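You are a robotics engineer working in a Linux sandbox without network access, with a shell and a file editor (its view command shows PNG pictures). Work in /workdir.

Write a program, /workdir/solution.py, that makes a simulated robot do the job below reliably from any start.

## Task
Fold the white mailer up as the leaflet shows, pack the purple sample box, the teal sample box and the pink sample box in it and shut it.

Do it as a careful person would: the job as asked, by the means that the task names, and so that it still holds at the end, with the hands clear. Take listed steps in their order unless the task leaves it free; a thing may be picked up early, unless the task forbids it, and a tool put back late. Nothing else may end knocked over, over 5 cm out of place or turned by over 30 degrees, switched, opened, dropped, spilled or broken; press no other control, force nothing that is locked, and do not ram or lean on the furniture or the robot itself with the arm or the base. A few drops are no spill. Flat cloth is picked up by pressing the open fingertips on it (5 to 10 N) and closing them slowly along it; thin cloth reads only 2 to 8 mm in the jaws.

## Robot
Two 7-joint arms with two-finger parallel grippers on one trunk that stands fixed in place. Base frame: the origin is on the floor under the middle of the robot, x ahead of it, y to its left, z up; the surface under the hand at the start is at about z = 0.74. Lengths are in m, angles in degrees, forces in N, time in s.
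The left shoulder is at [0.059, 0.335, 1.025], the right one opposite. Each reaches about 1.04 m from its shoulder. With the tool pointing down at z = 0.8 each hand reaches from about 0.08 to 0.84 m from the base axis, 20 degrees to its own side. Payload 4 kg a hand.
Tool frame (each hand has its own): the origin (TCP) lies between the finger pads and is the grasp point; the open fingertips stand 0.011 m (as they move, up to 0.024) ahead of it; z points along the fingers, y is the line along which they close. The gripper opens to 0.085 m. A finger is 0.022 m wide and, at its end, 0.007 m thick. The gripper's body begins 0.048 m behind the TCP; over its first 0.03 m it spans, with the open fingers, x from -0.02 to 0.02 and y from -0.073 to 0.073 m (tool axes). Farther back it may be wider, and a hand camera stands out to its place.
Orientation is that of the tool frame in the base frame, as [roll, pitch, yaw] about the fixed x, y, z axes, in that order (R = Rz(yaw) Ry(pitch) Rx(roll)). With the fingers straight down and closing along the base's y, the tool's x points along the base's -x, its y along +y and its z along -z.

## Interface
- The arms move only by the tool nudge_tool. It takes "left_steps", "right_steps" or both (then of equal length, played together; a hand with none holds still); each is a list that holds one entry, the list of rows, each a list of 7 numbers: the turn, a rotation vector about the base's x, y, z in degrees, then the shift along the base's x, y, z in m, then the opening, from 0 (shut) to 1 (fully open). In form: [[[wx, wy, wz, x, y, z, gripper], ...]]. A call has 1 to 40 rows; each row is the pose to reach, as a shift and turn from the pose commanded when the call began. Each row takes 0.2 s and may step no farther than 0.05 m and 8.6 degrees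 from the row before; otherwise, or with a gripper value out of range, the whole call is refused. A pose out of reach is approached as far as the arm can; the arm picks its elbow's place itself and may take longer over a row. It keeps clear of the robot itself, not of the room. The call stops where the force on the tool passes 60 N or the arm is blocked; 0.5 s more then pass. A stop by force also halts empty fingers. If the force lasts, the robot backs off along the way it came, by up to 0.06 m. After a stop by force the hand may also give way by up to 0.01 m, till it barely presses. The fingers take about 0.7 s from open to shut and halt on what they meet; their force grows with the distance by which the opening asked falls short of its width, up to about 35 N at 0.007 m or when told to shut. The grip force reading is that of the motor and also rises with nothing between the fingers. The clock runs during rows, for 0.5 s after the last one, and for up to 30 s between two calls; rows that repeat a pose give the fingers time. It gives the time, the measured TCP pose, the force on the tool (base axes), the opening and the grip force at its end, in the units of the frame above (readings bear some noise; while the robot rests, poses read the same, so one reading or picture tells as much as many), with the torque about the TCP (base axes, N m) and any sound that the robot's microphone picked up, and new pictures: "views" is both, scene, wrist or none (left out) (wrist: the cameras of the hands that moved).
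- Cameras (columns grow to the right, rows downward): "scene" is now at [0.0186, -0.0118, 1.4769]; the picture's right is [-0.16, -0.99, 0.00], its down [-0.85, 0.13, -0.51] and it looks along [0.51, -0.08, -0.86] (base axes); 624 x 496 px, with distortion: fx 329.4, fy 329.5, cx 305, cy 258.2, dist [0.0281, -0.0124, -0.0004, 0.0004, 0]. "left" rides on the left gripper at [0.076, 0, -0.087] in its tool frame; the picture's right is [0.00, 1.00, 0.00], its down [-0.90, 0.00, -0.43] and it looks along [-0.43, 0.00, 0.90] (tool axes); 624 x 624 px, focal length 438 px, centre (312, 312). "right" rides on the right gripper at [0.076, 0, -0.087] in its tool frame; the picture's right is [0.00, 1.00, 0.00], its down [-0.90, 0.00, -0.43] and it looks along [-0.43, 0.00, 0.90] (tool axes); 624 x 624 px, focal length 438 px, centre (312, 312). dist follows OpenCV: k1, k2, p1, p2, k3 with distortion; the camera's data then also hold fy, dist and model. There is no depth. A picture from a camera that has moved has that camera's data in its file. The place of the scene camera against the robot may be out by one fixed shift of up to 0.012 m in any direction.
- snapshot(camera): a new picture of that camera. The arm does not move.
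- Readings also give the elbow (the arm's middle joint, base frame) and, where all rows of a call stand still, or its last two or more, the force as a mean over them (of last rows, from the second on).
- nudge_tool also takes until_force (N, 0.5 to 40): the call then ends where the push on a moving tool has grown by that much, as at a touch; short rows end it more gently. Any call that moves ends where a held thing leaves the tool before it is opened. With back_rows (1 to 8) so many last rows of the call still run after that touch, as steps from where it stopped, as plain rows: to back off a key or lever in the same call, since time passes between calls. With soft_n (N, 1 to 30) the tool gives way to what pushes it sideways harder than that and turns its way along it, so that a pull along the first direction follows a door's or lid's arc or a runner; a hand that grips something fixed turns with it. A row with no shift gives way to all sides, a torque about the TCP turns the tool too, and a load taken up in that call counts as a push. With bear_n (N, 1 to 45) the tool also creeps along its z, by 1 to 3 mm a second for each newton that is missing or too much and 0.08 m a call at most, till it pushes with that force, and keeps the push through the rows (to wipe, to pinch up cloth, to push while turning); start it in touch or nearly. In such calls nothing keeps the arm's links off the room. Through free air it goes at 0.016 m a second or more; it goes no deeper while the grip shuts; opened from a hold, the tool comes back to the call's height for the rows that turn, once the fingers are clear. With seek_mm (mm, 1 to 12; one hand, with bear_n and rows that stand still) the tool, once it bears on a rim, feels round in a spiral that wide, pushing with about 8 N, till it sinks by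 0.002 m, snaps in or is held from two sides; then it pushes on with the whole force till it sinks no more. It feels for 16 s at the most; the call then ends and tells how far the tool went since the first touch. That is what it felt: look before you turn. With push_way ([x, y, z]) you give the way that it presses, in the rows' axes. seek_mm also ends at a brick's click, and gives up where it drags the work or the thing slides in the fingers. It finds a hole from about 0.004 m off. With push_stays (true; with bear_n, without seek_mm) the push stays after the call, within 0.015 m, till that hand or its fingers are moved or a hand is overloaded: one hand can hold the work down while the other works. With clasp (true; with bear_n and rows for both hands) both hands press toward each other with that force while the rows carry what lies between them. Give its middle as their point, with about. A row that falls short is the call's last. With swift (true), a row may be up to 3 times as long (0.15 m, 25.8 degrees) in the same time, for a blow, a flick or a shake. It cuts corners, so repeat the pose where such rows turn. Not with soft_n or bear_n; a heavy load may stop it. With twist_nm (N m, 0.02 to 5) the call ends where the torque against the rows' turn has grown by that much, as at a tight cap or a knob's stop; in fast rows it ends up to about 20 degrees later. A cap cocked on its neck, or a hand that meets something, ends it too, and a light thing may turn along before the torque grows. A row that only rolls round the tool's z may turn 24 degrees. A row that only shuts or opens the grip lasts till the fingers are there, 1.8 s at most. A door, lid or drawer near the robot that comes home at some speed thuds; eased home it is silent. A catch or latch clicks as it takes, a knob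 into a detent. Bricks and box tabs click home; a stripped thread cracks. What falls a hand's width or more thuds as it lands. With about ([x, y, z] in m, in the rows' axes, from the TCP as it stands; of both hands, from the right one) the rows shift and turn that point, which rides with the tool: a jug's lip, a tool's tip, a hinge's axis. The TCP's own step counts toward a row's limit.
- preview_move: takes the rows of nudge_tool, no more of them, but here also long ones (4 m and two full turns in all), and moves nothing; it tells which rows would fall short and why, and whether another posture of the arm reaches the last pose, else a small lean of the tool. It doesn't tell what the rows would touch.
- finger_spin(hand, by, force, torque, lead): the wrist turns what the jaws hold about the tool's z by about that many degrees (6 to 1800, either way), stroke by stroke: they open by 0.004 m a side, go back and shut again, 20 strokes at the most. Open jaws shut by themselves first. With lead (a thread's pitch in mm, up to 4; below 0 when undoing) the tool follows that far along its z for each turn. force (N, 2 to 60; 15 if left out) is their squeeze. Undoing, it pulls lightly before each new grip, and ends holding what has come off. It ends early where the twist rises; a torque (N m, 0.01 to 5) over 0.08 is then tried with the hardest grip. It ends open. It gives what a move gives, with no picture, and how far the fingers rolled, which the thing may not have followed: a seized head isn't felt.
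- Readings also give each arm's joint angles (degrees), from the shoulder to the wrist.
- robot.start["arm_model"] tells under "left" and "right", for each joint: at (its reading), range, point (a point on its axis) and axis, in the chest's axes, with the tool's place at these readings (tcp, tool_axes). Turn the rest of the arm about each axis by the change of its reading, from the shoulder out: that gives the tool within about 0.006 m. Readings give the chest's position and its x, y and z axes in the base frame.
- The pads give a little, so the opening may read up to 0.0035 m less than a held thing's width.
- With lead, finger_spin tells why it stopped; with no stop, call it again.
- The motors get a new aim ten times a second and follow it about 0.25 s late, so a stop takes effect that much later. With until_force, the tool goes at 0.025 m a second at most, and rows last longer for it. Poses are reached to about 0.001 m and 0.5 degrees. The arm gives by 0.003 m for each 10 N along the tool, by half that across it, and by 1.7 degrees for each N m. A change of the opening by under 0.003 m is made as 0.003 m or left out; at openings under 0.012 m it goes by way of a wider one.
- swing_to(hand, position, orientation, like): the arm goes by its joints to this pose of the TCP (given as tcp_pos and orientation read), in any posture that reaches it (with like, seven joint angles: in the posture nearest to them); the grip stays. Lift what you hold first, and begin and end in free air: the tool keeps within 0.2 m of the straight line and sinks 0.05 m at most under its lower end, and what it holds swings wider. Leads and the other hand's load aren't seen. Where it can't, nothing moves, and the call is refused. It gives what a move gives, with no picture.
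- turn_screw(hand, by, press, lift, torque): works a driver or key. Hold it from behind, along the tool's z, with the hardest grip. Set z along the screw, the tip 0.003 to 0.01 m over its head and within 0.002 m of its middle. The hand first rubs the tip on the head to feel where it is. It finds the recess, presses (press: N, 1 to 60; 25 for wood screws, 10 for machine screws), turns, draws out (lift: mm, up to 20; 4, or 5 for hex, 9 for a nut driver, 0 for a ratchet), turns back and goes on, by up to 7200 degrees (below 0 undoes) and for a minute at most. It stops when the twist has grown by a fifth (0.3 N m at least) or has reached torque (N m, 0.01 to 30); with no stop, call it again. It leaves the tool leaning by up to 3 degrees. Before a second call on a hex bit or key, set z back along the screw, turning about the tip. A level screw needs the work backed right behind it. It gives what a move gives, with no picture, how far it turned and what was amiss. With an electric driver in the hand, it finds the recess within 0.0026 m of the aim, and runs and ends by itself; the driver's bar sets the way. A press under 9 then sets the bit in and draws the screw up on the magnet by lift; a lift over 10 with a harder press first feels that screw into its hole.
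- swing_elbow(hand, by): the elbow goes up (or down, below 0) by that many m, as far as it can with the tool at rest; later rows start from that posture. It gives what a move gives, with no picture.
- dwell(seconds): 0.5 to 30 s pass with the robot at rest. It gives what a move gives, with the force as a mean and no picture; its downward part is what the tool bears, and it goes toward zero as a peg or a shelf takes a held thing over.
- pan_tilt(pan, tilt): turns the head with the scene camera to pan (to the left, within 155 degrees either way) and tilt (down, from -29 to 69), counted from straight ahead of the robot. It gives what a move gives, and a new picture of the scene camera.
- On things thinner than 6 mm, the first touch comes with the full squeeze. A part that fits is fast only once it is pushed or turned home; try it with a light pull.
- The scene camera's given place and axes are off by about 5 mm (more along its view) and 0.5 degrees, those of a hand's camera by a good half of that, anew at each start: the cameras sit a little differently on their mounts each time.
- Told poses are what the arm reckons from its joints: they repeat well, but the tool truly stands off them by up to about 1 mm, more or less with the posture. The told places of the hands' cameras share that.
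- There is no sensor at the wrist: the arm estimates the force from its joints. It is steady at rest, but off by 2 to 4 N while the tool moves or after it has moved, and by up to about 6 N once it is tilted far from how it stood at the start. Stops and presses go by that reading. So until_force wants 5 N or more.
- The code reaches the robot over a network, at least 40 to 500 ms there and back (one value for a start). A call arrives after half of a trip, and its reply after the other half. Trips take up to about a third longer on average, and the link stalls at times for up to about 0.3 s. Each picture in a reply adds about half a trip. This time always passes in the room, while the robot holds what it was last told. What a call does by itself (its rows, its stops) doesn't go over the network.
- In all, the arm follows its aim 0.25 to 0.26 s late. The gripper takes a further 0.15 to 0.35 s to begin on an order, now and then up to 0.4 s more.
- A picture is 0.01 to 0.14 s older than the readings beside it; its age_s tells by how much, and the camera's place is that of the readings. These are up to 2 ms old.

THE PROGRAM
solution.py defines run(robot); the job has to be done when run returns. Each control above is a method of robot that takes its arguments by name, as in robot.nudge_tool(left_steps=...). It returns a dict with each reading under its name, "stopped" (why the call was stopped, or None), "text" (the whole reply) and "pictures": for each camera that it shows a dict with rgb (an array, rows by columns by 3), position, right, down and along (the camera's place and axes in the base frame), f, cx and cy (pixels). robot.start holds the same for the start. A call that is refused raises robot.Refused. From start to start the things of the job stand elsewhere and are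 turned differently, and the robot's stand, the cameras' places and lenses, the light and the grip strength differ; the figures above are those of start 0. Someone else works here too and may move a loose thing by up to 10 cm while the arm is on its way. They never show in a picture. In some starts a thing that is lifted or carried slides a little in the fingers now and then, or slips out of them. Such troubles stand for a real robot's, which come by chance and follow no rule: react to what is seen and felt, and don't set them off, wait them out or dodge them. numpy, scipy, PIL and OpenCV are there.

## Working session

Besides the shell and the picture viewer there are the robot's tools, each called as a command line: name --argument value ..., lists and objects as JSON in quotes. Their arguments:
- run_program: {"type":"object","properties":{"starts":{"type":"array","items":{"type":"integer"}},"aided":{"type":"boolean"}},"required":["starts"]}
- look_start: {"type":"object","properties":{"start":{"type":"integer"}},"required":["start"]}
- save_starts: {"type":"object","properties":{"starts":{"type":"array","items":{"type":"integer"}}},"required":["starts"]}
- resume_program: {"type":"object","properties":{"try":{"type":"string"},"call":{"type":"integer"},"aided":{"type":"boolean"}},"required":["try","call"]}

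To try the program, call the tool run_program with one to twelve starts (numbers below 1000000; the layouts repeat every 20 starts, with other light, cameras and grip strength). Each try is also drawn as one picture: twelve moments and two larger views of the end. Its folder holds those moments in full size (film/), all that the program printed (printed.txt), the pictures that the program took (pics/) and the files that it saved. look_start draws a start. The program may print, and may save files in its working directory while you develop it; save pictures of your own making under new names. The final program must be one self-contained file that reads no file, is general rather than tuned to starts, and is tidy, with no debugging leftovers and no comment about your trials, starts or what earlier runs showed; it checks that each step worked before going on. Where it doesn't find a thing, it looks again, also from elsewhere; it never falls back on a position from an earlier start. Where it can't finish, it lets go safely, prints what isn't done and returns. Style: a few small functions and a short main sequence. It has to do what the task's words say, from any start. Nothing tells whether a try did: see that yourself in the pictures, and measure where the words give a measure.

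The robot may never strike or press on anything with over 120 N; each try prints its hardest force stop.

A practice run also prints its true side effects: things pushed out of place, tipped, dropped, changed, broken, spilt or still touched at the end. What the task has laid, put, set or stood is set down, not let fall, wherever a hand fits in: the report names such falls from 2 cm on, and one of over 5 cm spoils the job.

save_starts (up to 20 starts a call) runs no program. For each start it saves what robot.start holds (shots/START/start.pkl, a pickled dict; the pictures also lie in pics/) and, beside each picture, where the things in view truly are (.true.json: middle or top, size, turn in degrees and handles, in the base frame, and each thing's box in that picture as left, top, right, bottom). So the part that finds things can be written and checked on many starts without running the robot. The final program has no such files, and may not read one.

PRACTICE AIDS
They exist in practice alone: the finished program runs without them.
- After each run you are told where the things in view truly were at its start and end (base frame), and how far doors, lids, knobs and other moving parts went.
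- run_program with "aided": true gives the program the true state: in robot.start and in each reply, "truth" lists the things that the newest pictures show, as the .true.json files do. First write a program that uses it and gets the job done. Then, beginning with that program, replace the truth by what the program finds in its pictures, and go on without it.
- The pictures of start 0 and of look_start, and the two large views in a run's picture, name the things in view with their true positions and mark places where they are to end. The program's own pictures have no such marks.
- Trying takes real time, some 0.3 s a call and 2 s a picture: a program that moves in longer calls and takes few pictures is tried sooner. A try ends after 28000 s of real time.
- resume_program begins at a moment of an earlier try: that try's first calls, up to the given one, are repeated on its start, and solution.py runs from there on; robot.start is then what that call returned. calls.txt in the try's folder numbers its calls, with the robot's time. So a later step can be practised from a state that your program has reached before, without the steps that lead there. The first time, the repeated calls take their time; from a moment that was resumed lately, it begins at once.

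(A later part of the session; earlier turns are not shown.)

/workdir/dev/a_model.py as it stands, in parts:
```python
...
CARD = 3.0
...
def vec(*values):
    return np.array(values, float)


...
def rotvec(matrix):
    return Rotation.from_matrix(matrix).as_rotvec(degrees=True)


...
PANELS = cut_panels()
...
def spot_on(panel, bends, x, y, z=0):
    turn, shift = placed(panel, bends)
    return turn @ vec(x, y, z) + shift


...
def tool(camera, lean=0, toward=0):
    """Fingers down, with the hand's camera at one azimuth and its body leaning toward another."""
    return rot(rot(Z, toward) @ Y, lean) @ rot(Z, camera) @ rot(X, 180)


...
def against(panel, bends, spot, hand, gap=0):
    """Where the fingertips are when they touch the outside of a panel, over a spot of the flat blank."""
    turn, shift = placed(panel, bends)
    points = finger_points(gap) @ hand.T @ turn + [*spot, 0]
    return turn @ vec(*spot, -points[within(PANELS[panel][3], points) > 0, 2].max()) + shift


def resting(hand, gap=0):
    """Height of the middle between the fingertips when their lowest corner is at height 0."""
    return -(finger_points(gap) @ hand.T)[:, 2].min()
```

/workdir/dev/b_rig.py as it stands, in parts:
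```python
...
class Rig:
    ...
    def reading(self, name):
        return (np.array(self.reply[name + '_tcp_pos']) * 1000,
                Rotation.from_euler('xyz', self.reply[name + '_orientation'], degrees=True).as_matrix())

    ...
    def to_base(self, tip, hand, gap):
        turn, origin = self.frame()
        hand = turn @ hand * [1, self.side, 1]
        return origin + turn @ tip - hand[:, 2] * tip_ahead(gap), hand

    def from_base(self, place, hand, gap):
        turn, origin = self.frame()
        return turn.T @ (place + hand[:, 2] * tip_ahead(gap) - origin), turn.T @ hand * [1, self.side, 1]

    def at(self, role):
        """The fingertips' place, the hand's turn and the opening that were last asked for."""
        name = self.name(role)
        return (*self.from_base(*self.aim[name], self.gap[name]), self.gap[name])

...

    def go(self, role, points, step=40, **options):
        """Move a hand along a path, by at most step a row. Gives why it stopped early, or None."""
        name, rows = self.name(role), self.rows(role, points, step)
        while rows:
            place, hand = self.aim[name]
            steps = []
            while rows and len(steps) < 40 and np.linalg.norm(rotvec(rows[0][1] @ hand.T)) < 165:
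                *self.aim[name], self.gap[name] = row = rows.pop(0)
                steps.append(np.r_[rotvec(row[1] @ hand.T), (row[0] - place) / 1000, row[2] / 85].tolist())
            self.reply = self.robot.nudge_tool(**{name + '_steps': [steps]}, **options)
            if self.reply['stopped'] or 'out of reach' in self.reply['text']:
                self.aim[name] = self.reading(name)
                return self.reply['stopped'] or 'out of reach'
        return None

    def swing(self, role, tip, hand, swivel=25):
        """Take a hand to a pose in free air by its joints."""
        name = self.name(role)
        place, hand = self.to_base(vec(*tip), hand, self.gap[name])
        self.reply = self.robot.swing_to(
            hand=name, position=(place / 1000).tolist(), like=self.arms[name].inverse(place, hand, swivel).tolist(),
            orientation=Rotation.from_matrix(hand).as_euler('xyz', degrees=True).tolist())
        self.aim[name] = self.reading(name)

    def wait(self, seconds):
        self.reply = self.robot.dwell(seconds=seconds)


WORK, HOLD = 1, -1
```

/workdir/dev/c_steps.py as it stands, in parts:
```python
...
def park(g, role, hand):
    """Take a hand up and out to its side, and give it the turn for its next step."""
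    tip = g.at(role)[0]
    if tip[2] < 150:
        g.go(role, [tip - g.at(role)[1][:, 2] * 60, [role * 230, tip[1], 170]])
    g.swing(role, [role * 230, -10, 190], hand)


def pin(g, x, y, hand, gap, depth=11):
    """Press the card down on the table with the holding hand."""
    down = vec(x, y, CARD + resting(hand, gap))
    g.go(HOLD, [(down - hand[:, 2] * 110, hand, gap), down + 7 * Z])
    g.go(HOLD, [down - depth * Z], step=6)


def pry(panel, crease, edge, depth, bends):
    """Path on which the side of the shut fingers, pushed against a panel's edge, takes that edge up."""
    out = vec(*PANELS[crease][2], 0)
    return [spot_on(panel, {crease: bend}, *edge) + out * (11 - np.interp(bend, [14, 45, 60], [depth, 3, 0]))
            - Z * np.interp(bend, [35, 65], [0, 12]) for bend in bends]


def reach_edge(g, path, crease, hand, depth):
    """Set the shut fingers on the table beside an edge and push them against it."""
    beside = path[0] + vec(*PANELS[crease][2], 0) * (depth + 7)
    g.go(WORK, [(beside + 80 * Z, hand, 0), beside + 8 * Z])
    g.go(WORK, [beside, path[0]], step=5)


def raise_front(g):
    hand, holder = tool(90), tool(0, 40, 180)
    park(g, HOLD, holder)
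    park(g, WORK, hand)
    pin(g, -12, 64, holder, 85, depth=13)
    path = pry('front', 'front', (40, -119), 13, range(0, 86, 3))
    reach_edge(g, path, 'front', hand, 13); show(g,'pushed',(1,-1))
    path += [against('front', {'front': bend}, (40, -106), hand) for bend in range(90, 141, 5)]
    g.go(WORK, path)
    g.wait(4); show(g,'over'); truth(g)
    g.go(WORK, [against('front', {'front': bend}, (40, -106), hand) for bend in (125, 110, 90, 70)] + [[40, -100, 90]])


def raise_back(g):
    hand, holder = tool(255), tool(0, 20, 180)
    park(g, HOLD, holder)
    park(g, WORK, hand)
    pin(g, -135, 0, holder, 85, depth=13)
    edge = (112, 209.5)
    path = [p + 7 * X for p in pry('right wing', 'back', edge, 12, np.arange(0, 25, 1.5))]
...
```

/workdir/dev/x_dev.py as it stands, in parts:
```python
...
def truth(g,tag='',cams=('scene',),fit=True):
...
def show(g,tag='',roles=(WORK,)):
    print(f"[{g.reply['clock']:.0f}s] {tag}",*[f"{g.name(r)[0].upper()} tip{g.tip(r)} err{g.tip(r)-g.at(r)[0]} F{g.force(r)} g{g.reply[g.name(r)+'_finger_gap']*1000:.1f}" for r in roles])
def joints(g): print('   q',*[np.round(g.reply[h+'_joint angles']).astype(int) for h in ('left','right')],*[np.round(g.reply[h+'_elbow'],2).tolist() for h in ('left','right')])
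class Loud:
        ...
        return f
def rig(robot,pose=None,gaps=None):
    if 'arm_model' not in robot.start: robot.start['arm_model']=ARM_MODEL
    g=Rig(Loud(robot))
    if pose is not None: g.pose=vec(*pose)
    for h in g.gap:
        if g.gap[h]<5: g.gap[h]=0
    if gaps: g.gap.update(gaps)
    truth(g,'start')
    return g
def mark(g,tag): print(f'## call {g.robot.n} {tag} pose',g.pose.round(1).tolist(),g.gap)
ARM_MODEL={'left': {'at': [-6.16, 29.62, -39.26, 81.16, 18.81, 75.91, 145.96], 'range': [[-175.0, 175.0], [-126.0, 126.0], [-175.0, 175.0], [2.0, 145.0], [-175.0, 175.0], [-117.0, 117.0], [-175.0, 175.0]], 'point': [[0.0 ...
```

```bash
cd /workdir; for i in 007 008 009 010 011; do echo "== $i"; sed -n '/^def run/,$p' runs/${i}_start19/solution.py; head -c 1500 runs/${i}_start19/printed.txt; done
```

```text
== 007
def run(robot):
    g=Rig(robot); g.frame(503,64,-90); g.gap={'left':85,'right':0}
    HL=tool(0,40,180); WR=tool(0)
    g.go(left=[([-20,0,-1],HL)],right=[([45,-135,6],WR)],v=4); g.show('hold')
    def trial(name,R,gap,half,depth,z0=0,dz=1.5,x=45):
        y0=-118.6-half
        g.go(right=[([x,-150,30],),([x,y0-5,30],R,gap),([x,y0-5,10],)]); g.sync('right')
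        g.go(right=[([x,y0-5,z0],R)],v=4)
        g.go(right=[[x,y0+depth,z0]],v=3); g.show(name)
        for k in range(1,8):
            z=z0+k*dz
            g.go(right=[[x,y0+depth+z*z/124,z]]); g.show('   ',['right']); g.truth()
    trial('back',tool(0),0,7,5)
    trial('side',tool(90),0,11,5)
    trial('pad',tool(0,3.5,-90),85,-42.5,5,z0=3)
[33s] hold L tip[-19.2   0.2   9.5] err[ 0.8  0.2 10.5] F[-2.9 -1.7 22. ] g85.6 R tip[  45.3 -135.1    6.1] err[ 0.3 -0.1  0.1] F[-1.1 -0.3  0.4] g0.0
[37s] back L tip[-19.2   0.4   9.5] err[ 0.8  0.4 10.5] F[-2.6 -1.2 21.1] g85.6 R tip[  45.6 -124.9   -0.3] err[ 0.6 -4.3 -0.3] F[-1.2 -5.7  2.5] g0.0
[38s]     R tip[  45.6 -124.5    1. ] err[ 0.6 -3.9 -0.5] F[-1.  -5.8  0.1] g0.0
  T  [0. 0. 1.] -90.0 0 FW=1
[39s]     R tip[  45.8 -124.6    1.6] err[ 0.8 -4.  -1.4] F[-1.2 -4.9  0. ] g0.0
  T  [0. 0. 1.] -90.0 0 FW=2
[40s]     R tip[  45.6 -124.6    3. ] err[ 0.6 -4.1 -1.5] F[-0.9 -5.4 -0.7] g0.0
  T  [0. 0. 1.] -90.0 0 FW=3
[41s]     R tip[  45.8 -124.5    4.7] err[ 0.8 -4.2 -1.3] F[-0.8 -5.  -1.9] g0.0
  T  [0. 0. 1.] -90.0 0 FW=5
[42s]     R tip[  45.7 -124.1    5.4] err[ 0.7 -3.9 -2.1] F[-1.1 -5.2 -1.3] g0.0
  T  [0. 0. 1.] -90.0 0 FW=5
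[43s]     R tip[  45.8 -123.9    7.1] err[ 0.8 -3.9 -1.9] F[ 1.1 -7.3 -0.4] g0.0
  T  [0. 0. 1.] -90.0 0 FW=7
[45s]     R tip[  45.7 -123.7    8.8] err[ 0.7 -4.  -1.7] F[ 0.3 -5.5 -1.4] g0.0
  T  [0. 0. 1.] -90.0 0 FW=8
[51s] side L tip[-19.    0.9   9.5] err[ 1.   0.9 10.5] F[-2.4 -0.6 21.2] g85.6 R tip[  45.2 -129.7    0. ] err[ 0.2 -5.1  0. ] F[-1.  -8.6  1.4] g0.0
[52s]     R tip[  45.3 -129.3    0. ] err[ 0.3 -4.7 -1.5] F[ 0.5 -7.1  0.4] g0.0
  T  [0. 1. 1.] -90.0 0 
[53s]     R tip[  45.5 -129.     1.9] err[ 0.5 -4.4 -1.1] F[-0.6 -6.7  0.5] g0.0
  T  [0. 1. 1.] -90.0 0 FW=2
[55s]     R tip[  45.5 -129.1    2.5] err[ 0.5 -4.6 -2. ] F[-== 008
def run(robot):
    g=Rig(robot); g.frame(503,64,-90); g.gap={'left':85,'right':0}
    HL=tool(0,40,180); WR=tool(0)
    g.go(left=[([-20,62,20],HL),[-20,62,-1]],right=[([45,-133,6],WR),[45,-133,0]],v=8); g.show('hold')
    g.go(right=[edge(0,56,45,7)],v=4)
    g.go(right=[edge(p,56,45,7) for p in range(4,41,4)],v=5); g.show('40'); g.truth()
    g.go(right=[edge(40,72,45,7)],v=5); g.truth('released')
    robot.dwell(seconds=10); g.truth('10s')
    g.go(right=[[45,-140,46],[45,-140,3]])
    for top in (70,90,110,130):
        g.go(right=[edge(p,62,45,12)*[1,1,0]+[0,0,max(3,62*np.sin(np.radians(p))-20)] for p in range(20,min(top,90)+1,10)]+[edge(p,45,45,8.5) for p in range(100,top+1,10)],v=8)
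        g.show(str(top)); g.truth()
        g.go(right=[[45,-100,45],[45,-140,10]],v=15); g.truth('released')
    robot.dwell(seconds=30); g.truth('30s')
    robot.dwell(seconds=30); g.truth('60s')
[34s] hold L tip[-19.7  62.1   9.5] err[ 0.3  0.1 10.5] F[-3.8 -4.5 19.6] g85.6 R tip[  45.2 -133.4    0.2] err[ 0.2 -0.4  0.2] F[-1.7  1.9  0. ] g0.0
[38s] 40 L tip[-19.5  63.3   9.5] err[ 0.5  1.3 10.5] F[-2.  -3.8 19.6] g85.6 R tip[  45.1 -106.4   36.6] err[ 0.1 -0.   0.6] F[-1.1 -0.8 -1. ] g0.0
  T  [1. 1. 1.] -90.0 0 
  T released [1. 1. 1.] -90.0 0 
  T 10s [1. 1. 1.] -90.0 0 
[56s] 70 L tip[-19.5  63.3   9.5] err[ 0.5  1.3 10.5] F[-2.2 -3.6 19.3] g85.6 R tip[ 45.1 -90.5  38.3] err[ 0.1 -0.8  0.1] F[-3.8  1.   1.5] g0.0
  T  [1. 1. 1.] -90.0 0 
  T released [1. 1. 1.] -90.0 0 
[62s] 90 L tip[-19.5  63.4   9.5] err[ 0.5  1.4 10.5] F[-2.2 -3.5 19.5] g85.6 R tip[ 44.8 -69.1  42.1] err[-0.2 -0.6  0.1] F[-1.3 -0.1  1.3] g0.0
  T  [1. 1. 1.] -90.0 0 
  T released [1. 1. 1.] -90.0 0 
[69s] 110 L tip[-19.4  63.4   9.5] err[ 0.6  1.4 10.5] F[-2.  -3.3 19.3] g85.6 R tip[ 45.1 -49.8  42.2] err[ 0.1 -0.1 -0.1] F[-1.3 -1.  -0.8] g0.0
  T  [1. 1. 1.] -90.0 0 
  T released [1. 1. 1.] -90.0 0 
[77s] 130 L tip[-19.4  63.4   9.5] err[ 0.6  1.4 10.5] F[-2.2 -3.4 19.4] g85.6 R tip[ 45.3 -36.6  34.2] err[ 0.3 -0.5 -0.3] F[-1.6 -0.4 -0.5] g0.0
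  T  [1. 1. 1.] -90.0 0 
  T released [1. 1. 1.] -90.0 0 
  T 30s [1. 1. 1.] -90.0 0 
  T 60s [1. 2. 1.] -90.0 0 
== 009
def run(robot):
    g=Rig(robot); g.frame(503,64,-90); g.gap={'left':85,'right':0}
    HL=tool(0,40,180); WR=tool(0)
    g.go(left=[([-20,62,20],HL),[-20,62,-1]],right=[([45,-133,6],WR),[45,-133,0]],v=8); g.show('hold')
    for step in (4,2,1):
        g.go(right=[edge(0,56,45,7)],v=4); g.show(f'step {step}',['right'])
        g.go(right=[edge(p,56,45,7) for p in range(step,9,step)],v=5); g.show('8',['right']); g.truth()
        if step>1: g.go(right=[[45,-135,8],[45,-135,0]],v=8)
    for p in range(11,45,3):
        g.go(right=[edge(q,56,45,7) for q in (p-2,p-1,p)],v=5); g.show(str(p),['right']); g.truth()
    g.go(right=[edge(44,72,45,7)],v=5); g.truth('released')
[34s] hold L tip[-19.7  62.1   9.5] err[ 0.3  0.1 10.5] F[-3.8 -4.5 19.6] g85.6 R tip[  45.2 -133.4    0.2] err[ 0.2 -0.4  0.2] F[-1.7  1.9  0. ] g0.0
[36s] step 4 R tip[  45.8 -123.9    0. ] err[ 0.8 -4.4  0. ] F[-0.4 -8.   2.8] g0.0
[37s] 8 R tip[  45.9 -123.3    6. ] err[ 0.9 -4.4 -1.8] F[-2.3 -2.9  0.4] g0.0
  T  [0. 1. 1.] -90.0 0 FW=6
[40s] step 2 R tip[  45.1 -123.6   -0.2] err[ 0.1 -4.1 -0.2] F[-1.9 -4.4  0.3] g0.0
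[41s] 8 R tip[  45.2 -123.3    6.3] err[ 0.2 -4.4 -1.5] F[ 0.4 -4.5 -1.9] g0.0
  T  [0. 1. 1.] -90.0 0 FW=6
[45s] step 1 R tip[  44.8 -123.5   -0.1] err[-0.2 -4.  -0.1] F[-1.  -5.4  0.4] g0.0
[47s] 8 R tip[  45.2 -122.6    6.3] err[ 0.2 -3.7 -1.5] F[-2.  -3.6 -2.7] g0.0
  T  [1. 2. 1.] -90.0 0 FW=6
[48s] 11 R tip[  45.3 -122.3    9.5] err[ 0.3 -3.9 -1.2] F[-0.6 -2.7 -2. ] g0.0
  T  [1. 2. 1.] -90.0 0 FW=8
[50s] 14 R tip[  44.4 -117.8   14. ] err[-0.6  0.1  0.5] F[-0.9 -0.2 -1.2] g0.0
  T  [1. 2. 1.] -90.0 0 
[52s] 17 R tip[  44.9 -117.8   16.9] err[-0.1 -0.8  0.5] F[-2.   1.8 -0.8] g0.0
  T  [1. 2. 1.] -90.0 0 
[53s] 20 R tip[  44.8 -116.3   19.1] err[-0.2 -0.2 -0. ] F[-0.6  0.1 -0.6] g0.0
  T  [1. 2. 1.] -90.0 0 
[55s] 23 R tip[  44.9 -115.1   22.1] err[-0.1 -0.1  0.2] F[-0.2 -0.1  0.1] g0.0
  T  [1. 2. 1.] -90.0 0 
[56s] 26 R tip[  44.4 -113.9   25. ] err[-0.6 -0.1  0.5] F[-1.6 -0.3 -1.8] g0.0
  T  [1. 2. 1.] -90.0 0 
[58s] 29 R tip[  44.9 -113.    27.7] err[-0.1 -0.5  0.6] F[ 0.3 -2.4 -0.6] g0.0
  T  [1. 2. 1.] -90.0 0 
[60s] 32 R tip[  44.5 -111.6   29.== 010
def run(robot):
    g=Rig(robot); g.frame(503,64,-90); g.gap={'left':85,'right':0}
    HL=tool(0,40,180); WR=tool(0)
    g.go(left=[([-10,62,20],HL),[-10,62,-4]],right=[([30,-133,6],WR),[30,-133,0]],v=8); g.show('hold')
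    r=50; x=30
    g.go(right=[edge(0,r,x,7)],v=4); g.show('pushed')
    for p in range(6,45,6):
        g.go(right=[edge(q,r,x,7) for q in (p-4,p-2,p)],v=5); g.show(str(p),['right']); g.truth()
    g.go(right=[edge(44,72,x,7)],v=5); g.truth('released')
    robot.dwell(seconds=10); g.truth('10s')
    g.go(right=[[45,-140,46],[45,-140,3]])
    for top in (70,90,110,130):
        g.go(right=[edge(p,62,45,12)*[1,1,0]+[0,0,max(3,62*np.sin(np.radians(p))-20)] for p in range(20,min(top,90)+1,10)]+[edge(p,45,45,8.5) for p in range(100,top+1,10)],v=8)
        g.show(str(top),['right']); g.truth()
        g.go(right=[[45,-100,45],[45,-140,10]],v=15); g.truth('released')
    robot.dwell(seconds=30); g.truth('30s')
    robot.dwell(seconds=30); g.truth('60s')
[34s] hold L tip[-9.6 62.2  9.4] err[ 0.4  0.2 13.4] F[-4.7 -6.1 25.3] g85.6 R tip[  29.6 -133.8    0.3] err[-0.4 -0.8  0.3] F[-0.7  1.5 -0.2] g0.0
[36s] pushed L tip[-9.5 65.1  9.3] err[ 0.5  3.1 13.3] F[-3.9 -0.9 24.1] g85.6 R tip[  30.6 -120.8    0. ] err[ 0.6 -8.3  0. ] F[  0.4 -11.4   3.6] g0.0
[37s] 6 R tip[  31.2 -119.9    3.1] err[ 1.2 -7.7 -2.1] F[  1.6 -10.8  -0.2] g0.0
  T  [0. 4. 1.] -90.0 0 FW=3
[39s] 12 R tip[  31.1 -119.2    7.6] err[ 1.1 -7.8 -2.8] F[ 0.1 -8.8 -0.8] g0.0
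  T  [0. 4. 1.] -90.0 0 FW=7
[40s] 18 R tip[  31.1 -118.4   12.8] err[ 1.1 -8.3 -2.6] F[ 1.  -8.4 -1.4] g0.0
  T  [0. 4. 1.] -90.0 0 FW=12
[42s] 24 R tip[  31.1 -116.6   17.5] err[ 1.1 -8.5 -2.8] F[  2.1 -10.2  -1.8] g0.0
  T  [0. 5. 1.] -90.0 0 FW=16
[44s] 30 R tip[  31.1 -114.1   22.8] err[ 1.1 -8.3 -2.2] F[  1.8 -10.4  -1. ] g0.0
  T  [0. 5. 1.] -90.0 0 FW=22
[45s] 36 R tip[  31.4 -111.5   28.4] err[ 1.4 -8.6 -1. ] F[  0.4 -11.4   1.7] g0.0
  T  [0. 5. 1.] -90.0 0 FW=27
[47s] 42 R tip[  31.3 -108.5   33. ] err[ 1.3 -8.9 -0.4] F[  1.4 -11.4   1.8] g0.0
  T  [0. 5. 1.] -90.0 0 FW=32
  T released [0. 6. 1.] -90.0 0 FW=11
  T 10s [0. 6. 1.] -90.0 0 FW=11
[64s] 70 R tip[ 44.5 -88.4  38.3] err[-0.5  0.3  0.1] F[ 0.5  0.4 -1.4] g0.0
  T  [0. 6. 1.] -90.0 0 FW=11
  T released [0. 6. 1.] -90.0 0 FW=11
[70s] 90 R tip[ 45.4 -67.2  42.5] err[0.4 0.3 0.5] F[-2.5  0.6  1.7] g0.0
  T  [0. 5. 1.] -90.0 0 FW=11
  T released [0. 5. 1.] -90.0 0 FW=11
[77s] 110 R tip[ 45.5 -49.   42.4] err[ 0.5 -0.3  0.1] F[-3== 011
def run(robot):
    g=Rig(robot); g.frame(508,64,-90); g.gap={'left':85,'right':0}
    g.go(right=[[45,-140,46],([45,-140,3],tool(0))])
    for top in (50,70,90,110,125,140):
        pts=[[45,-120,2]]+[edge(p,62,45,12)*[1,1,0]+[0,0,max(2,62*np.sin(np.radians(p))-25)] for p in range(30,min(top,90)+1,10)]+[edge(p,45,45,8.5) for p in list(range(100,top,10))+[top] if p>90]
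        g.go(right=pts,v=8)
        g.show(str(top),['right']); g.truth()
        g.go(right=pts[::-1]+[[45,-140,2]],v=15); g.truth('released')
    robot.dwell(seconds=30); g.truth('30s')
    robot.dwell(seconds=30); g.truth('60s')
[52s] 50 R tip[  46.1 -118.3   22.6] err[  1.1 -10.    0.1] F[  2.4 -13.2   4.7] g0.0
  T  [0. 5. 1.] -89.0 0 FW=29 LBE=1
  T released [0. 5. 1.] -89.0 0 FW=10 LBE=1
[58s] 70 R tip[  46.2 -101.    36.3] err[  1.2 -11.3   3.1] F[  5.3 -19.4  11.5] g0.0
  T  [-1. 11.  1.] -88.0 0 FW=44 LBE=1 LOW=1 RBE=1
  T released [-1. 11.  1.] -88.0 0 FW=19 LBE=1 LOW=1 RBE=1
[65s] 90 R tip[ 45.7 -68.2  37.1] err[0.7 0.3 0.1] F[-2.2 -0.6 -0.1] g0.0
  T  [-1. 11.  1.] -88.0 0 FW=19 LBE=1 LOW=1 RBE=1
  T released [-1. 11.  1.] -88.0 0 FW=19 LBE=1 LOW=1 RBE=1
[72s] 110 R tip[ 45.9 -49.9  42.3] err[ 0.9 -0.3  0. ] F[-1.6 -1.5  0. ] g0.0
  T  [-1. 11.  1.] -88.0 0 FW=19 LBE=1 LOW=1 RBE=1
  T released [-1. 11.  1.] -88.0 0 FW=19 LBE=1 LOW=1 RBE=1
[81s] 125 R tip[ 45.6 -39.1  37.2] err[0.6 0.  0.3] F[-0.8 -1.1  0. ] g0.0
  T  [-1. 11.  1.] -88.0 0 FW=19 LBE=1 LOW=1 RBE=1
  T released [-1. 11.  1.] -88.0 0 FW=19 LBE=1 LOW=1 RBE=1
[90s] 140 R tip[ 45.6 -30.1  28.7] err[ 0.6  0.4 -0.2] F[-1.7 -0.7  1.3] g0.0
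  T  [-1. 11.  1.] -88.0 0 FW=19 LBE=1 LOW=1 RBE=1
  T released [-1. 11.  1.] -88.0 0 FW=19 LBE=1 LOW=1 RBE=1
  T 30s [-1. 11.  1.] -88.0 0 FW=19 LBE=1 LOW=1 RBE=1
  T 60s [ 0. 11.  1.] -88.0 0 FW=19 LBE=1 LOW=1 RBE=1
```

```bash
cd /workdir; grep -A32 side runs/007_start19/printed.txt | cut -c1-120 | paste - - | cut -c1-150; head -12 runs/015_start19/calls.txt
```

```text
[51s] side L tip[-19.    0.9   9.5] err[ 1.   0.9 10.5] F[-2.4 -0.6 21.2] g85.6 R tip[  45.2 -129.7    0. ] err[ 0.2 -5.	[52s]     R tip[  45.3 -129.3
  T  [0. 1. 1.] -90.0 0 	[53s]     R tip[  45.5 -129.     1.9] err[ 0.5 -4.4 -1.1] F[-0.6 -6.7  0.5] g0.0
  T  [0. 1. 1.] -90.0 0 FW=2	[55s]     R tip[  45.5 -129.1    2.5] err[ 0.5 -4.6 -2. ] F[-0.8 -6.3 -0.8] g0.0
  T  [0. 1. 1.] -90.0 0 FW=3	[56s]     R tip[  45.5 -128.7    4.4] err[ 0.5 -4.3 -1.6] F[-1.7 -5.8 -0.4] g0.0
  T  [0. 1. 1.] -90.0 0 FW=4	[57s]     R tip[  45.5 -128.6    5.5] err[ 0.5 -4.4 -2. ] F[-1.7 -6.5 -0.3] g0.0
  T  [0. 1. 1.] -90.0 0 FW=5	[58s]     R tip[  45.6 -128.3    6.8] err[ 0.6 -4.3 -2.2] F[-1.1 -7.1 -0.4] g0.0
  T  [0. 1. 1.] -90.0 0 FW=6	[59s]     R tip[  45.7 -128.2    8. ] err[ 0.7 -4.5 -2.5] F[-2.3 -7.1 -0.2] g0.0
  T  [0. 1. 1.] -90.0 0 FW=8	[66s] pad L tip[-19.    1.4   9.4] err[ 1.   1.4 10.4] F[-2.5 -0.1 21.5] g85.6 R tip[ 45.7 -74.6   3.2] err[ 0.7 -3.5  0
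[66s]     R tip[ 45.7 -74.6   3.2] err[ 0.7 -3.6 -1.3] F[-3.2 -6.7 -0.3] g85.1	  T  [0. 2. 1.] -90.0 0 
[68s]     R tip[ 45.9 -74.6   4.1] err[ 0.9 -3.8 -1.9] F[-2.4 -7.3 -0.6] g85.1	  T  [0. 2. 1.] -90.0 0 FW=1
[69s]     R tip[ 45.9 -74.6   5.2] err[ 0.9 -3.9 -2.3] F[-0.4 -7.3 -1.3] g85.1	  T  [0. 2. 1.] -90.0 0 FW=2
[70s]     R tip[ 46.  -74.3   6.6] err[ 1.  -3.8 -2.4] F[-1.3 -8.3 -1.1] g85.1	  T  [0. 2. 1.] -90.0 0 FW=3
[71s]     R tip[ 46.  -74.3   7.7] err[ 1.  -4.1 -2.8] F[-1.2 -7.1 -0.4] g85.1	  T  [0. 2. 1.] -90.0 0 FW=4
[72s]     R tip[ 45.9 -74.    9.8] err[ 0.9 -4.  -2.2] F[-1.3 -7.4 -0.4] g85.1	  T  [0. 2. 1.] -90.0 0 FW=6
[73s]     R tip[ 46.  -74.   10.7] err[ 1.  -4.4 -2.8] F[-0.7 -7.2 -0.6] g85.1	  T  [0. 2. 1.] -90.0 0 FW=7
1 0.1 s snapshot
2 14.3 s swing_to
3 23.7 s swing_to
4 25.9 s nudge_tool
5 27.4 s nudge_tool
6 30.1 s nudge_tool
7 31.9 s nudge_tool
8 40.6 s nudge_tool
9 45.3 s dwell
10 45.5 s snapshot
11 47.6 s nudge_tool
12 47.8 s snapshot
```

```bash
cd /workdir; cat > dev/e.py <<'E'
def run(robot):
    g=rig(robot); g.side=1
    hand=tool(90)
    g.aim['left']=g.to_base(vec(-12,64,CARD+resting(tool(0,40,180),85)-13),tool(0,40,180),85)
    for st in (3,1.5):
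        path = pry('front', 'front', (40, -119), 11, np.arange(0, 86, st))
        reach_edge(g, path, 'front', hand, 11); show(g,'pushed',(1,-1))
        g.go(WORK,path[1:int(12/st)+1]); show(g,f'12 at {st}'); truth(g,fit=False)
        if st==3: g.go(WORK,[[40,-140,12]]); truth(g)
    for a in (20,28,36,44,56,68):
        g.go(WORK,pry('front', 'front', (40, -119), 11, np.arange(a-(6 if a<50 else 10),a+1,2))); show(g,str(a)); truth(g,fit=False)
E
dev/mk dev/e.py
```

```text
(no output)
```

resume_program --try "015_start19" --call 5 --aided true

```text
start 19: the program ran to its end; ended at 52 s after 23 calls; force stops 0; side effects: mailer is still touched; mailer back is still touched; picture: runs/016_start19/film.png
truly, at the start (base frame, m): white mailer middle [0.503, 0.064, 0.741], turned -90.0 degrees; purple sample box middle [0.577, 0.346, 0.748], turned -86.0 degrees; white mailer inside top [0.507, 0.064, 0.743], turned -90.0 degrees; teal sample box middle [0.703, 0.358, 0.748], turned 169.0 degrees; pink sample box middle [0.738, -0.131, 0.748], turned 98.0 degrees; white mailer right front ear middle [0.415, -0.045, 0.741], turned to -0.0 degrees (shut 90.0, open 0.0); white mailer right outer wall middle [0.502, -0.056, 0.741], turned to -0.0 degrees (shut 90.0, open 0.0); white mailer right wall top middle [0.501, -0.091, 0.741], turned to 0.0 degrees (shut 90.0, open 0.0); white mailer right inner wall middle [0.501, -0.125, 0.741], turned to 0.0 degrees (shut 90.0, open 0.0); white mailer front wall middle [0.415, 0.065, 0.741], turned to 0.0 degrees (shut 90.0, open 0.0); white mailer right back ear middle [0.588, -0.046, 0.741], turned to 0.0 degrees (shut 90.0, open 0.0); roller bush middle [0.65, 0.57, 0.745], turned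 -90.0 degrees; white mailer back wall middle [0.591, 0.064, 0.741], turned to -0.0 degrees (shut 90.0, open 0.0); pinch roller middle [0.73, 0.53, 0.751], turned -90.0 degrees; roller bush middle [0.65, 0.63, 0.745], turned -90.0 degrees; white mailer left inner wall middle [0.504, 0.253, 0.741], turned to 0.0 degrees (shut 90.0, open 0.0)
truly, at the end (base frame, m): white mailer middle [0.511, 0.063, 0.741], turned -89.0 degrees; purple sample box middle [0.577, 0.346, 0.748], turned -86.0 degrees; white mailer inside top [0.515, 0.063, 0.743], turned -89.0 degrees; teal sample box middle [0.703, 0.358, 0.748], turned 169.0 degrees; pink sample box middle [0.738, -0.131, 0.748], turned 98.0 degrees; white mailer back wall middle [0.599, 0.064, 0.741], turned to -0.0 degrees (shut 90.0, open 0.0); white mailer front wall middle [0.423, 0.062, 0.743], turned to 3.5 degrees (shut 90.0, open 0.0); white mailer left back ear middle [0.596, 0.174, 0.742], turned to 0.1 degrees (shut 90.0, open 0.0); white mailer right front ear middle [0.425, -0.047, 0.743], turned to 0.0 degrees (shut 90.0, open 0.0); white mailer lid middle [0.685, 0.065, 0.742], turned to 0.1 degrees (shut 90.0, open 0.0); white mailer left outer wall middle [0.509, 0.183, 0.742], turned to 0.4 degrees (shut 90.0, open 0.0); white mailer right back ear middle [0.598, -0.046, 0.742], turned to 0.1 degrees (shut 90.0, open 0.0); white mailer left lid wing middle [0.684, 0.165, 0.742], turned to 0.1 degrees (shut 90.0, open 0.0); white mailer right outer wall middle [0.512, -0.057, 0.742], turned to 0.1 degrees (shut 90.0, open 0.0); white mailer left wall top middle [0.509, 0.218, 0.742], turned to -0.0 degrees (shut 90.0, open 0.0); white mailer left front ear middle [0.423, 0.172, 0.743], turned to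 0.0 degrees (shut 90.0, open 0.0)
truly, parts that move: white mailer right front ear turns from 90 (shut) to 0 (open) degrees: -0 at the start, -0 to -0 on the way, 0 at the end; white mailer right outer wall turns from 90 (shut) to 0 (open) degrees: -0 at the start, -0 to 0.1 on the way, 0.1 at the end; white mailer right wall top turns from 90 (shut) to 0 (open) degrees: 0 at the start, 0 to 0 on the way, 0 at the end; white mailer right inner wall turns from 90 (shut) to 0 (open) degrees: 0 at the start, 0 to 0 on the way, 0 at the end; white mailer front wall turns from 90 (shut) to 0 (open) degrees: 0 at the start, 0 to 16.7 on the way, 3.5 at the end; white mailer right back ear turns from 90 (shut) to 0 (open) degrees: 0 at the start, 0 to 0.1 on the way, 0.1 at the end; white mailer back wall turns from 90 (shut) to 0 (open) degrees: -0 at the start, -0 to -0 on the way, -0 at the end; white mailer left inner wall turns from 90 (shut) to 0 (open) degrees: 0 at the start, 0 to 0 on the way, 0 at the end
  T start [502.6  64.2 -90.3] z741 t0 
[32s] pushed R tip[  41.1 -127.    -0.2] err[ 1.1 -8.  -0.2] F[  1.  -12.1   3.7] g0.0 L tip[-11.3  66.7   9.2] err[ 0.7  2.7 12.1] F[-2.6 -0.7 20.2] g85.6
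[34s] 12 at 3 R tip[  41.6 -124.4   10. ] err[ 1.6 -6.5 -3. ] F[ 1.6 -8.2 -1.4] g0.0
  T  [507.2  63.4 -90. ] z741 t0 front=10
  T  [507.2  63.4 -90. ] z741 t0 
[38s] pushed R tip[  40.5 -127.2   -0.2] err[ 0.5 -8.2 -0.2] F[  0.3 -10.1   3.2] g0.0 L tip[-11.6  64.3   9.3] err[ 0.9  4.9 12.2] F[-0.6  0.9 19.2] g86.1
[41s] 12 at 1.5 R tip[  41.2 -125.7    9.9] err[ 1.2 -7.7 -3.1] F[ 0.7 -9.9 -0.5] g0.0
  T  [510.4  63.4 -89.3] z741 t0 front=9
[42s] 20 R tip[  41.3 -123.9   17.8] err[ 1.3 -6.6 -3.7] F[ -0.  -10.5  -3.4] g0.0
  T  [510.6  63.4 -89.3] z741 t0 front=17
[44s] 28 R tip[  40.2 -115.9   28.5] err[ 0.2  0.1 -1. ] F[-0.8 -1.4  0.8] g0.0
  T  [510.6  63.4 -89.3] z741 t0 front=4
[46s] 36 R tip[  40.2 -112.9   36.4] err[ 0.2  0.7 -0.2] F[-1.2  0.3 -0.8] g0.0
  T  [510.6  63.4 -89.3] z741 t0 front=4
[48s] 44 R tip[  40.5 -109.7   39.6] err[ 0.5  0.5 -0.6] F[-1.2 -0.4  1. ] g0.0
  T  [510.6  63.4 -89.3] z741 t0 front=4
[50s] 56 R tip[  40.4 -102.5   43.2] err[ 0.4  0.4 -0.9] F[-0.9  0.2  0.6] g0.0
  T  [510.6  63.4 -89.3] z741 t0 front=4
[52s] 68 R tip[ 39.8 -92.4  46.6] err[-0.2 -0.1 -0.3] F[-2.6 -0.8 -0.3] g0.0
  T  [510.6  63.4 -89.3] z741 t0 front=4
```

```bash
cd /workdir; python3 - <<'E'
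s=open('dev/c_steps.py').read()
s=s[:s.index('def pin(')]+'''def pin(g, x, y, hand, gap, depth=11):
    """Press the card down on the table with the holding hand."""
    down = vec(x, y, CARD + resting(hand, gap))
    g.go(HOLD, [(down + 110 * Z, hand, gap), down + 7 * Z])
    g.go(HOLD, [down - depth * Z], step=6)


def pry(panel, crease, edge, depth, bends):
    """Path on which the side of the shut fingers, pushed against a panel's edge, takes that edge up."""
    out = vec(*PANELS[crease][2], 0)
    return [spot_on(panel, {crease: bend}, *edge) + out * (11 - np.interp(bend, [38, 62], [depth, 0]))
            - Z * np.interp(bend, [0, 50], [0, 12]) for bend in bends]


def reach_edge(g, path, crease, hand, depth):
    """Set the shut fingers on the table beside an edge and push them against it."""
    beside = path[0] + vec(*PANELS[crease][2], 0) * (depth + 7)
    g.go(WORK, [(beside + 80 * Z, hand, 0), beside + 8 * Z])
    g.go(WORK, [beside, path[0]], step=5)


def raise_front(g):
    hand, holder = tool(90), tool(0, 40, 180)
    park(g, HOLD, holder)
    park(g, WORK, hand)
    pin(g, -12, 64, holder, 85, depth=19)
    path = pry('front', 'front', (30, -119), 14, range(0, 86, 3))
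    reach_edge(g, path, 'front', hand, 14); show(g,'pushed',(1,-1))
    g.go(WORK,path[:12]); show(g,'33'); truth(g,fit=False)
    g.go(WORK,path[12:18]); show(g,'51'); truth(g,fit=False)
    path = path[18:] + [against('front', {'front': bend}, (42, -106), hand) for bend in range(90, 146, 5)]
    g.go(WORK, path)
    g.wait(4); show(g,'over'); truth(g)
    g.go(WORK, [against('front', {'front': bend}, (42, -106), hand) for bend in (125, 110, 90, 70)] + [[42, -100, 90]])


def raise_back(g):
    hand, holder = tool(252), tool(0, 25, 180)
    park(g, HOLD, holder)
    park(g, WORK, hand)
    pin(g, 35, 8, holder, 50, depth=14)
    edge = (116, 210)
    bends = np.arange(0, 71, 2)
    path = pry('right wing', 'back', edge, 12, bends)
    reach_edge(g, path, 'back', hand, 12); show(g,'pushed',(1,-1))
    path = [(p, tool(252, np.interp(bend, [30, 60], [0, 20]), 0)) for bend, p in zip(bends, path)]
    g.go(WORK, path[:13]); show(g,'24'); truth(g,fit=False)
    g.go(WORK, path[13:24]); show(g,'46'); truth(g,fit=False)
    g.go(WORK, path[24:]); g.wait(2); show(g,'70'); truth(g,fit=False)
    away = [p + 16 * Y - 5 * Z for p in pry('right wing', 'back', edge, 0, (60, 50, 40, 30))]
    g.go(WORK, away); truth(g,'released')
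    g.go(HOLD, [g.at(HOLD)[0] + 110 * Z])
    pin(g, -135, 0, tool(0, 20, 180), 70)
    hand = tool(265, 20, 0)
    def behind(bends): return [against('right wing', {'back': bend}, (112, 190), hand) for bend in bends]
    g.go(WORK, [(p, hand) for p in pry('right wing', 'back', edge, 0, range(30, 86, 5))] + behind(range(90, 143, 4)))
    g.wait(4); show(g,'over'); truth(g,fit=False)
    g.go(WORK, behind(range(135, 64, -10)))
    g.go(WORK, [g.at(WORK)[0] + 90 * X])

'''
open('dev/c_steps.py','w').write(s)
E
cat > dev/e.py <<'E'
def run(robot):
    g=rig(robot); g.side=1
    raise_front(g); truth(g,'front'); joints(g); mark(g,'front')
    park(g,HOLD,tool(0,20,180)); park(g,WORK,tool(180))
    g.side=-1
    raise_back(g); truth(g,'back'); joints(g); mark(g,'back')
E
dev/mk dev/e.py
```

```text
(no output)
```

resume_program --try "015_start19" --call 3 --aided true

```text
start 19: the program ran to its end; ended at 117 s after 44 calls; force stops 0; side effects: mailer right side is still touched; picture: runs/017_start19/film.png
truly, at the start (base frame, m): white mailer middle [0.503, 0.064, 0.741], turned -90.0 degrees; purple sample box middle [0.577, 0.346, 0.748], turned -86.0 degrees; white mailer inside top [0.507, 0.064, 0.743], turned -90.0 degrees; teal sample box middle [0.703, 0.358, 0.748], turned 169.0 degrees; pink sample box middle [0.738, -0.131, 0.748], turned 98.0 degrees; white mailer right front ear middle [0.415, -0.045, 0.741], turned to -0.0 degrees (shut 90.0, open 0.0); white mailer right outer wall middle [0.502, -0.056, 0.741], turned to -0.0 degrees (shut 90.0, open 0.0); white mailer right wall top middle [0.501, -0.091, 0.741], turned to 0.0 degrees (shut 90.0, open 0.0); white mailer right inner wall middle [0.501, -0.125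, 0.741], turned to 0.0 degrees (shut 90.0, open 0.0); white mailer front wall middle [0.415, 0.065, 0.741], turned to 0.0 degrees (shut 90.0, open 0.0); white mailer right back ear middle [0.588, -0.046, 0.741], turned to 0.0 degrees (shut 90.0, open 0.0); roller bush middle [0.65, 0.57, 0.745], turned -90.0 degrees; white mailer back wall middle [0.591, 0.064, 0.741], turned to -0.0 degrees (shut 90.0, open 0.0); pinch roller middle [0.73, 0.53, 0.751], turned -90.0 degrees; roller bush middle [0.65, 0.63, 0.745], turned -90.0 degrees; white mailer left inner wall middle [0.504, 0.253, 0.741], turned to 0.0 degrees (shut 90.0, open 0.0)
truly, at the end (base frame, m): white mailer middle [0.506, 0.071, 0.742], turned -89.0 degrees; purple sample box middle [0.577, 0.346, 0.748], turned -86.0 degrees; white mailer inside top [0.51, 0.071, 0.743], turned -89.0 degrees; teal sample box middle [0.703, 0.358, 0.748], turned 169.0 degrees; pink sample box middle [0.738, -0.131, 0.748], turned 98.0 degrees; white mailer right wall top middle [0.509, -0.084, 0.741], turned to 0.9 degrees (shut 90.0, open 0.0); white mailer right outer wall middle [0.508, -0.049, 0.741], turned to -0.1 degrees (shut 90.0, open 0.0); white mailer right inner wall middle [0.51, -0.118, 0.742], turned to 0.0 degrees (shut 90.0, open 0.0); white mailer right front ear middle [0.445, -0.04, 0.771], turned to -0.8 degrees (shut 90.0, open 0.0); white mailer right back ear middle [0.595, -0.037, 0.742], turned to 0.2 degrees (shut 90.0, open 0.0); white mailer front wall middle [0.442, 0.069, 0.772], turned to 77.4 degrees (shut 90.0, open 0.0); white mailer back wall middle [0.594, 0.073, 0.742], turned to -0.0 degrees (shut 90.0, open 0.0); white mailer left lid wing middle [0.678, 0.175, 0.748],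 turned to -0.5 degrees (shut 90.0, open 0.0); white mailer left back ear middle [0.59, 0.183, 0.742], turned to 0.2 degrees (shut 90.0, open 0.0); white mailer right lid wing middle [0.682, -0.026, 0.748], turned to 0.2 degrees (shut 90.0, open 0.0); white mailer left inner wall middle [0.502, 0.26, 0.742], turned to -0.0 degrees (shut 90.0, open 0.0)
truly, parts that move: white mailer right front ear turns from 90 (shut) to 0 (open) degrees: -0 at the start, -0.8 to -0 on the way, -0.8 at the end; white mailer right outer wall turns from 90 (shut) to 0 (open) degrees: -0 at the start, -0.1 to 0.3 on the way, -0.1 at the end; white mailer right wall top turns from 90 (shut) to 0 (open) degrees: 0 at the start, 0 to 0.9 on the way, 0.9 at the end; white mailer right inner wall turns from 90 (shut) to 0 (open) degrees: 0 at the start, 0 to 0 on the way, 0 at the end; white mailer front wall turns from 90 (shut) to 0 (open) degrees: 0 at the start, 0 to 134.7 on the way, 77.4 at the end; white mailer right back ear turns from 90 (shut) to 0 (open) degrees: 0 at the start, 0 to 0.3 on the way, 0.2 at the end; white mailer back wall turns from 90 (shut) to 0 (open) degrees: -0 at the start, -0 to 12.9 on the way, -0 at the end; white mailer left inner wall turns from 90 (shut) to 0 (open) degrees: 0 at the start, 0 to 0 on the way, -0 at the end
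  T start [502.7  64.3 -90.3] z741 t0 
[35s] pushed R tip[  31.2 -126.3    0. ] err[  1.2 -10.3   0. ] F[  1.3 -15.8   5.3] g0.0 L tip[-10.9  68.    9.3] err[ 1.1  4.  18.2] F[-4.1 -1.1 30.4] g86.1
[38s] 33 R tip[  32.  -118.2   23.5] err[  2.  -11.4  -2.8] F[  1.4 -13.4   0.4] g0.0
  T  [510.2  63.8 -90. ] z741 t0 front=22
[41s] 51 R tip[  31.9 -110.8   36.7] err[ 1.9 -9.2 -0.4] F[  2.3 -14.4   3.3] g0.0
  T  [510.4  63.8 -90. ] z741 t0 front=35
[51s] over R tip[ 42.2 -24.   38.6] err[ 0.2 -3.5  2.3] F[ 0.2 -7.4  6.1] g0.0
  T  [510.6  63.8 -90. ] z741 t0 front=135
  T front [510.6  63.8 -90. ] z741 t0 front=78
   q [-12  61 -29  92 -30  32 113] [ 31  39 -22  92  18  53 -60] [0.42, 0.41, 1.23] [0.29, -0.2, 1.35]
## call 16 front pose [510.6, 63.8, -90.0] {'right': np.float64(0.0), 'left': np.float64(85.0)}
[82s] pushed L tip[119.7 215.7   3.8] err[3.7 6.7 3.8] F[2.4 9.9 0.5] g0.0 R tip[35.9  8.2  7.1] err[ 0.9  0.2 13.5] F[-2.8 -4.8 22.7] g51.5
[86s] 24 L tip[119.3 201.9  60.6] err[3.3 5.6 3.8] F[3.2 7.  1.2] g0.0
  T  [505.2  70.6 -88.9] z741 t0 back=13 front=77 LW=10 lid=14
[89s] 46 L tip[116.4 167.8 100.6] err[0.4 0.6 0.8] F[ 0.5 -0.3 -0.1] g0.0
  T  [505.2  70.6 -88.9] z741 t0 front=77 lid=7
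[95s] 70 L tip[116.6 121.7 133.6] err[0.6 0.3 0.3] F[ 1.6  0.6 -0.3] g0.0
  T  [505.4  70.8 -88.9] z741 t0 front=77 lid=7
  T released [505.4  70.8 -88.9] z741 t0 front=77 lid=7
   ! 36 nudge_tool stopped in row 3 (right hand): the held thing left the tool; the commanded pose is now the measured one
[113s] over L tip[112.7 -42.8  91.8] err[ 0.7 -0.4  0. ] F[-0.1 -0.4  0.9] g0.0
  T  [505.6  71.  -88.9] z742 t0 front=77
  T back [505.6  71.1 -88.9] z742 t0 front=77
   q [-26  52 -40  72  12  63 167] [  5  49 -22 100  -6  27  78] [0.36, 0.48, 1.28] [0.38, -0.31, 1.3]
## call 44 back pose [505.6, 71.1, -88.9] {'right': np.float64(70.0), 'left': np.float64(0.0)}
```

```bash
cd /workdir; python3 - <<'E'
s=open('dev/c_steps.py').read()
s=s[:s.index('def raise_back(')]+'''def lift_back(g):
    hand, holder = tool(0, 8, 270), tool(300, 10, 210)
    park(g, HOLD, holder)
    park(g, WORK, hand)
    pin(g, -10, 22, holder, 85, depth=19)
    def beside(bend, off):
        return spot_on('tuck', {'back': bend}, 85 + off, 243) - Z * np.interp(bend, [0, 70], [0, 5]) + resting(hand) * Z
    g.go(WORK, [(beside(0, 7) + 80 * Z, hand, 0), beside(0, 7) + 8 * Z])
    g.go(WORK, [beside(0, 7), beside(0, -12)], step=5); show(g,'pushed',(1,-1)); truth(g,fit=False)
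    for a in (20,44,70):
        g.go(WORK, [beside(bend, -12) for bend in range(a-(18 if a==20 else 22 if a==44 else 24),a+1,2)]); show(g,str(a)); truth(g,fit=False)
    g.wait(2)
    g.go(WORK, [beside(bend, -12) for bend in range(66, 39, -4)]); show(g,'40'); truth(g,fit=False)
    g.go(WORK, [beside(40, 40)]); truth(g,'released')


def raise_back(g):
    g.go(HOLD, [g.at(HOLD)[0] + 110 * Z])
    pin(g, -135, 0, tool(0, 20, 180), 70)
    edge = (116, 210)
    hand = tool(265, 20, 0)
    def behind(bends): return [against('right wing', {'back': bend}, (112, 190), hand) for bend in bends]
    path = [spot_on('right wing', {'back': bend}, *edge) + 11 * Y - Z * np.interp(bend, [20, 85], [24, 14]) for bend in range(20, 86, 5)]
    g.go(WORK, [([125, 250, 130], hand), path[0] + 20 * Y])
    g.go(WORK, path); show(g,'85'); truth(g,fit=False)
    g.go(WORK, behind(range(90, 143, 4)))
    g.wait(4); show(g,'over'); truth(g,fit=False)
    g.go(WORK, behind(range(135, 64, -10)))
    g.go(WORK, [g.at(WORK)[0] + 90 * X])

'''
open('dev/c_steps.py','w').write(s)
s=open('dev/b_rig.py').read()
old=s[s.index('    def go(self'):s.index('    def swing(')]
new='''    def go(self, role, points, step=40, **options):
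        """Move a hand along a path, by at most step a row. Gives why it stopped early, or None."""
        name, rows = self.name(role), self.rows(role, points, step)
        while rows:
            place, hand = self.aim[name]
            batch = rows[:next((i for i, row in enumerate(rows) if np.linalg.norm(rotvec(row[1] @ hand.T)) > 165), 40)][:40]
            steps = [np.r_[rotvec(row[1] @ hand.T), (row[0] - place) / 1000, row[2] / 85].tolist() for row in batch]
            self.reply = self.robot.nudge_tool(**{name + '_steps': [steps]}, **options)
            why = self.reply['stopped'] or ('out of reach' if 'out of reach' in self.reply['text'] else None)
            if why:
                self.aim[name] = self.reading(name)
                if 'left the tool' not in why:
                    return why
                nearest = np.argmin([np.linalg.norm(row[0] - self.aim[name][0]) for row in batch])
                rest = [(*self.from_base(*row), row[2]) for row in rows[nearest:]]
                rows = self.rows(role, rest, step)
            else:
                *self.aim[name], self.gap[name] = batch[-1]
                rows = rows[len(batch):]
        return None

'''
open('dev/b_rig.py','w').write(s.replace(old,new))
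E
cat > dev/e.py <<'E'
def run(robot):
    g=rig(robot); g.side=1
    park(g,HOLD,tool(180)); park(g,WORK,tool(200))
    g.side=-1
    lift_back(g); joints(g); mark(g,'lifted')
    raise_back(g); truth(g,'back'); joints(g); mark(g,'back')
E
dev/mk dev/e.py; sed -n 14,22p runs/017_start19/calls.txt
```

```text
14 40.8 s snapshot
15 46.2 s nudge_tool
16 50.9 s dwell
17 51.1 s snapshot
18 53.2 s nudge_tool
19 53.5 s snapshot
20 56.6 s nudge_tool
21 59.1 s swing_to
22 61.9 s nudge_tool
```

```bash
cd /workdir; python3 - <<'E'
s=open('dev/x_dev.py').read()
a=s.index('def rig(robot'); b=s.index('ARM_MODEL={')
s=s[:a]+'''def rig(robot,cls=None):
    resumed='arm_model' not in robot.start or robot.start['clock']>0
    if 'arm_model' not in robot.start: robot.start['arm_model']=ARM_MODEL
    g=(cls or Rig)(Loud(robot))
    for h in g.gap:
        if g.gap[h]<5: g.gap[h]=0
    if resumed and STATE:
        import pickle,base64
        d=pickle.loads(base64.b64decode(STATE)); g.robot.n=d.pop('n'); g.__dict__.update(d)
    if 'truth' in robot.start: truth(g,'start')
    return g
def mark(g,tag):
    import pickle,base64
    d={k:v for k,v in g.__dict__.items() if k not in('robot','reply','arms')}; d['n']=g.robot.n
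    open('states.txt','a').write(f"{tag} {g.robot.n} {base64.b64encode(pickle.dumps(d)).decode()}\\n")
    print(f'## {tag}: call {g.robot.n}')
'''+s[b:]
open('dev/x_dev.py','w').write(s)
E
cat > dev/res <<'E'
#!/bin/sh
# dev/res RUNNUMBER TAG : embed the state saved at that mark
cd /workdir; grep "^$2 " runs/$1_*/states.txt | tail -1 | awk '{print "STATE=\"" $3 "\""}' > dev/state.py; grep "^$2 " runs/$1_*/states.txt | tail -1 | cut -d' ' -f1,2
E
chmod +x dev/res; python3 -c "
import pickle,base64; print('STATE=\"'+base64.b64encode(pickle.dumps({'n':19})).decode()+'\"')" > dev/state.py
cat > dev/mk <<'E'
#!/bin/sh
cd /workdir; cat dev/a_model.py dev/b_rig.py dev/c_steps.py dev/x_dev.py dev/state.py "$@" > solution.py; python3 -c "import solution"
E
dev/mk dev/e.py
```

```text
(no output)
```

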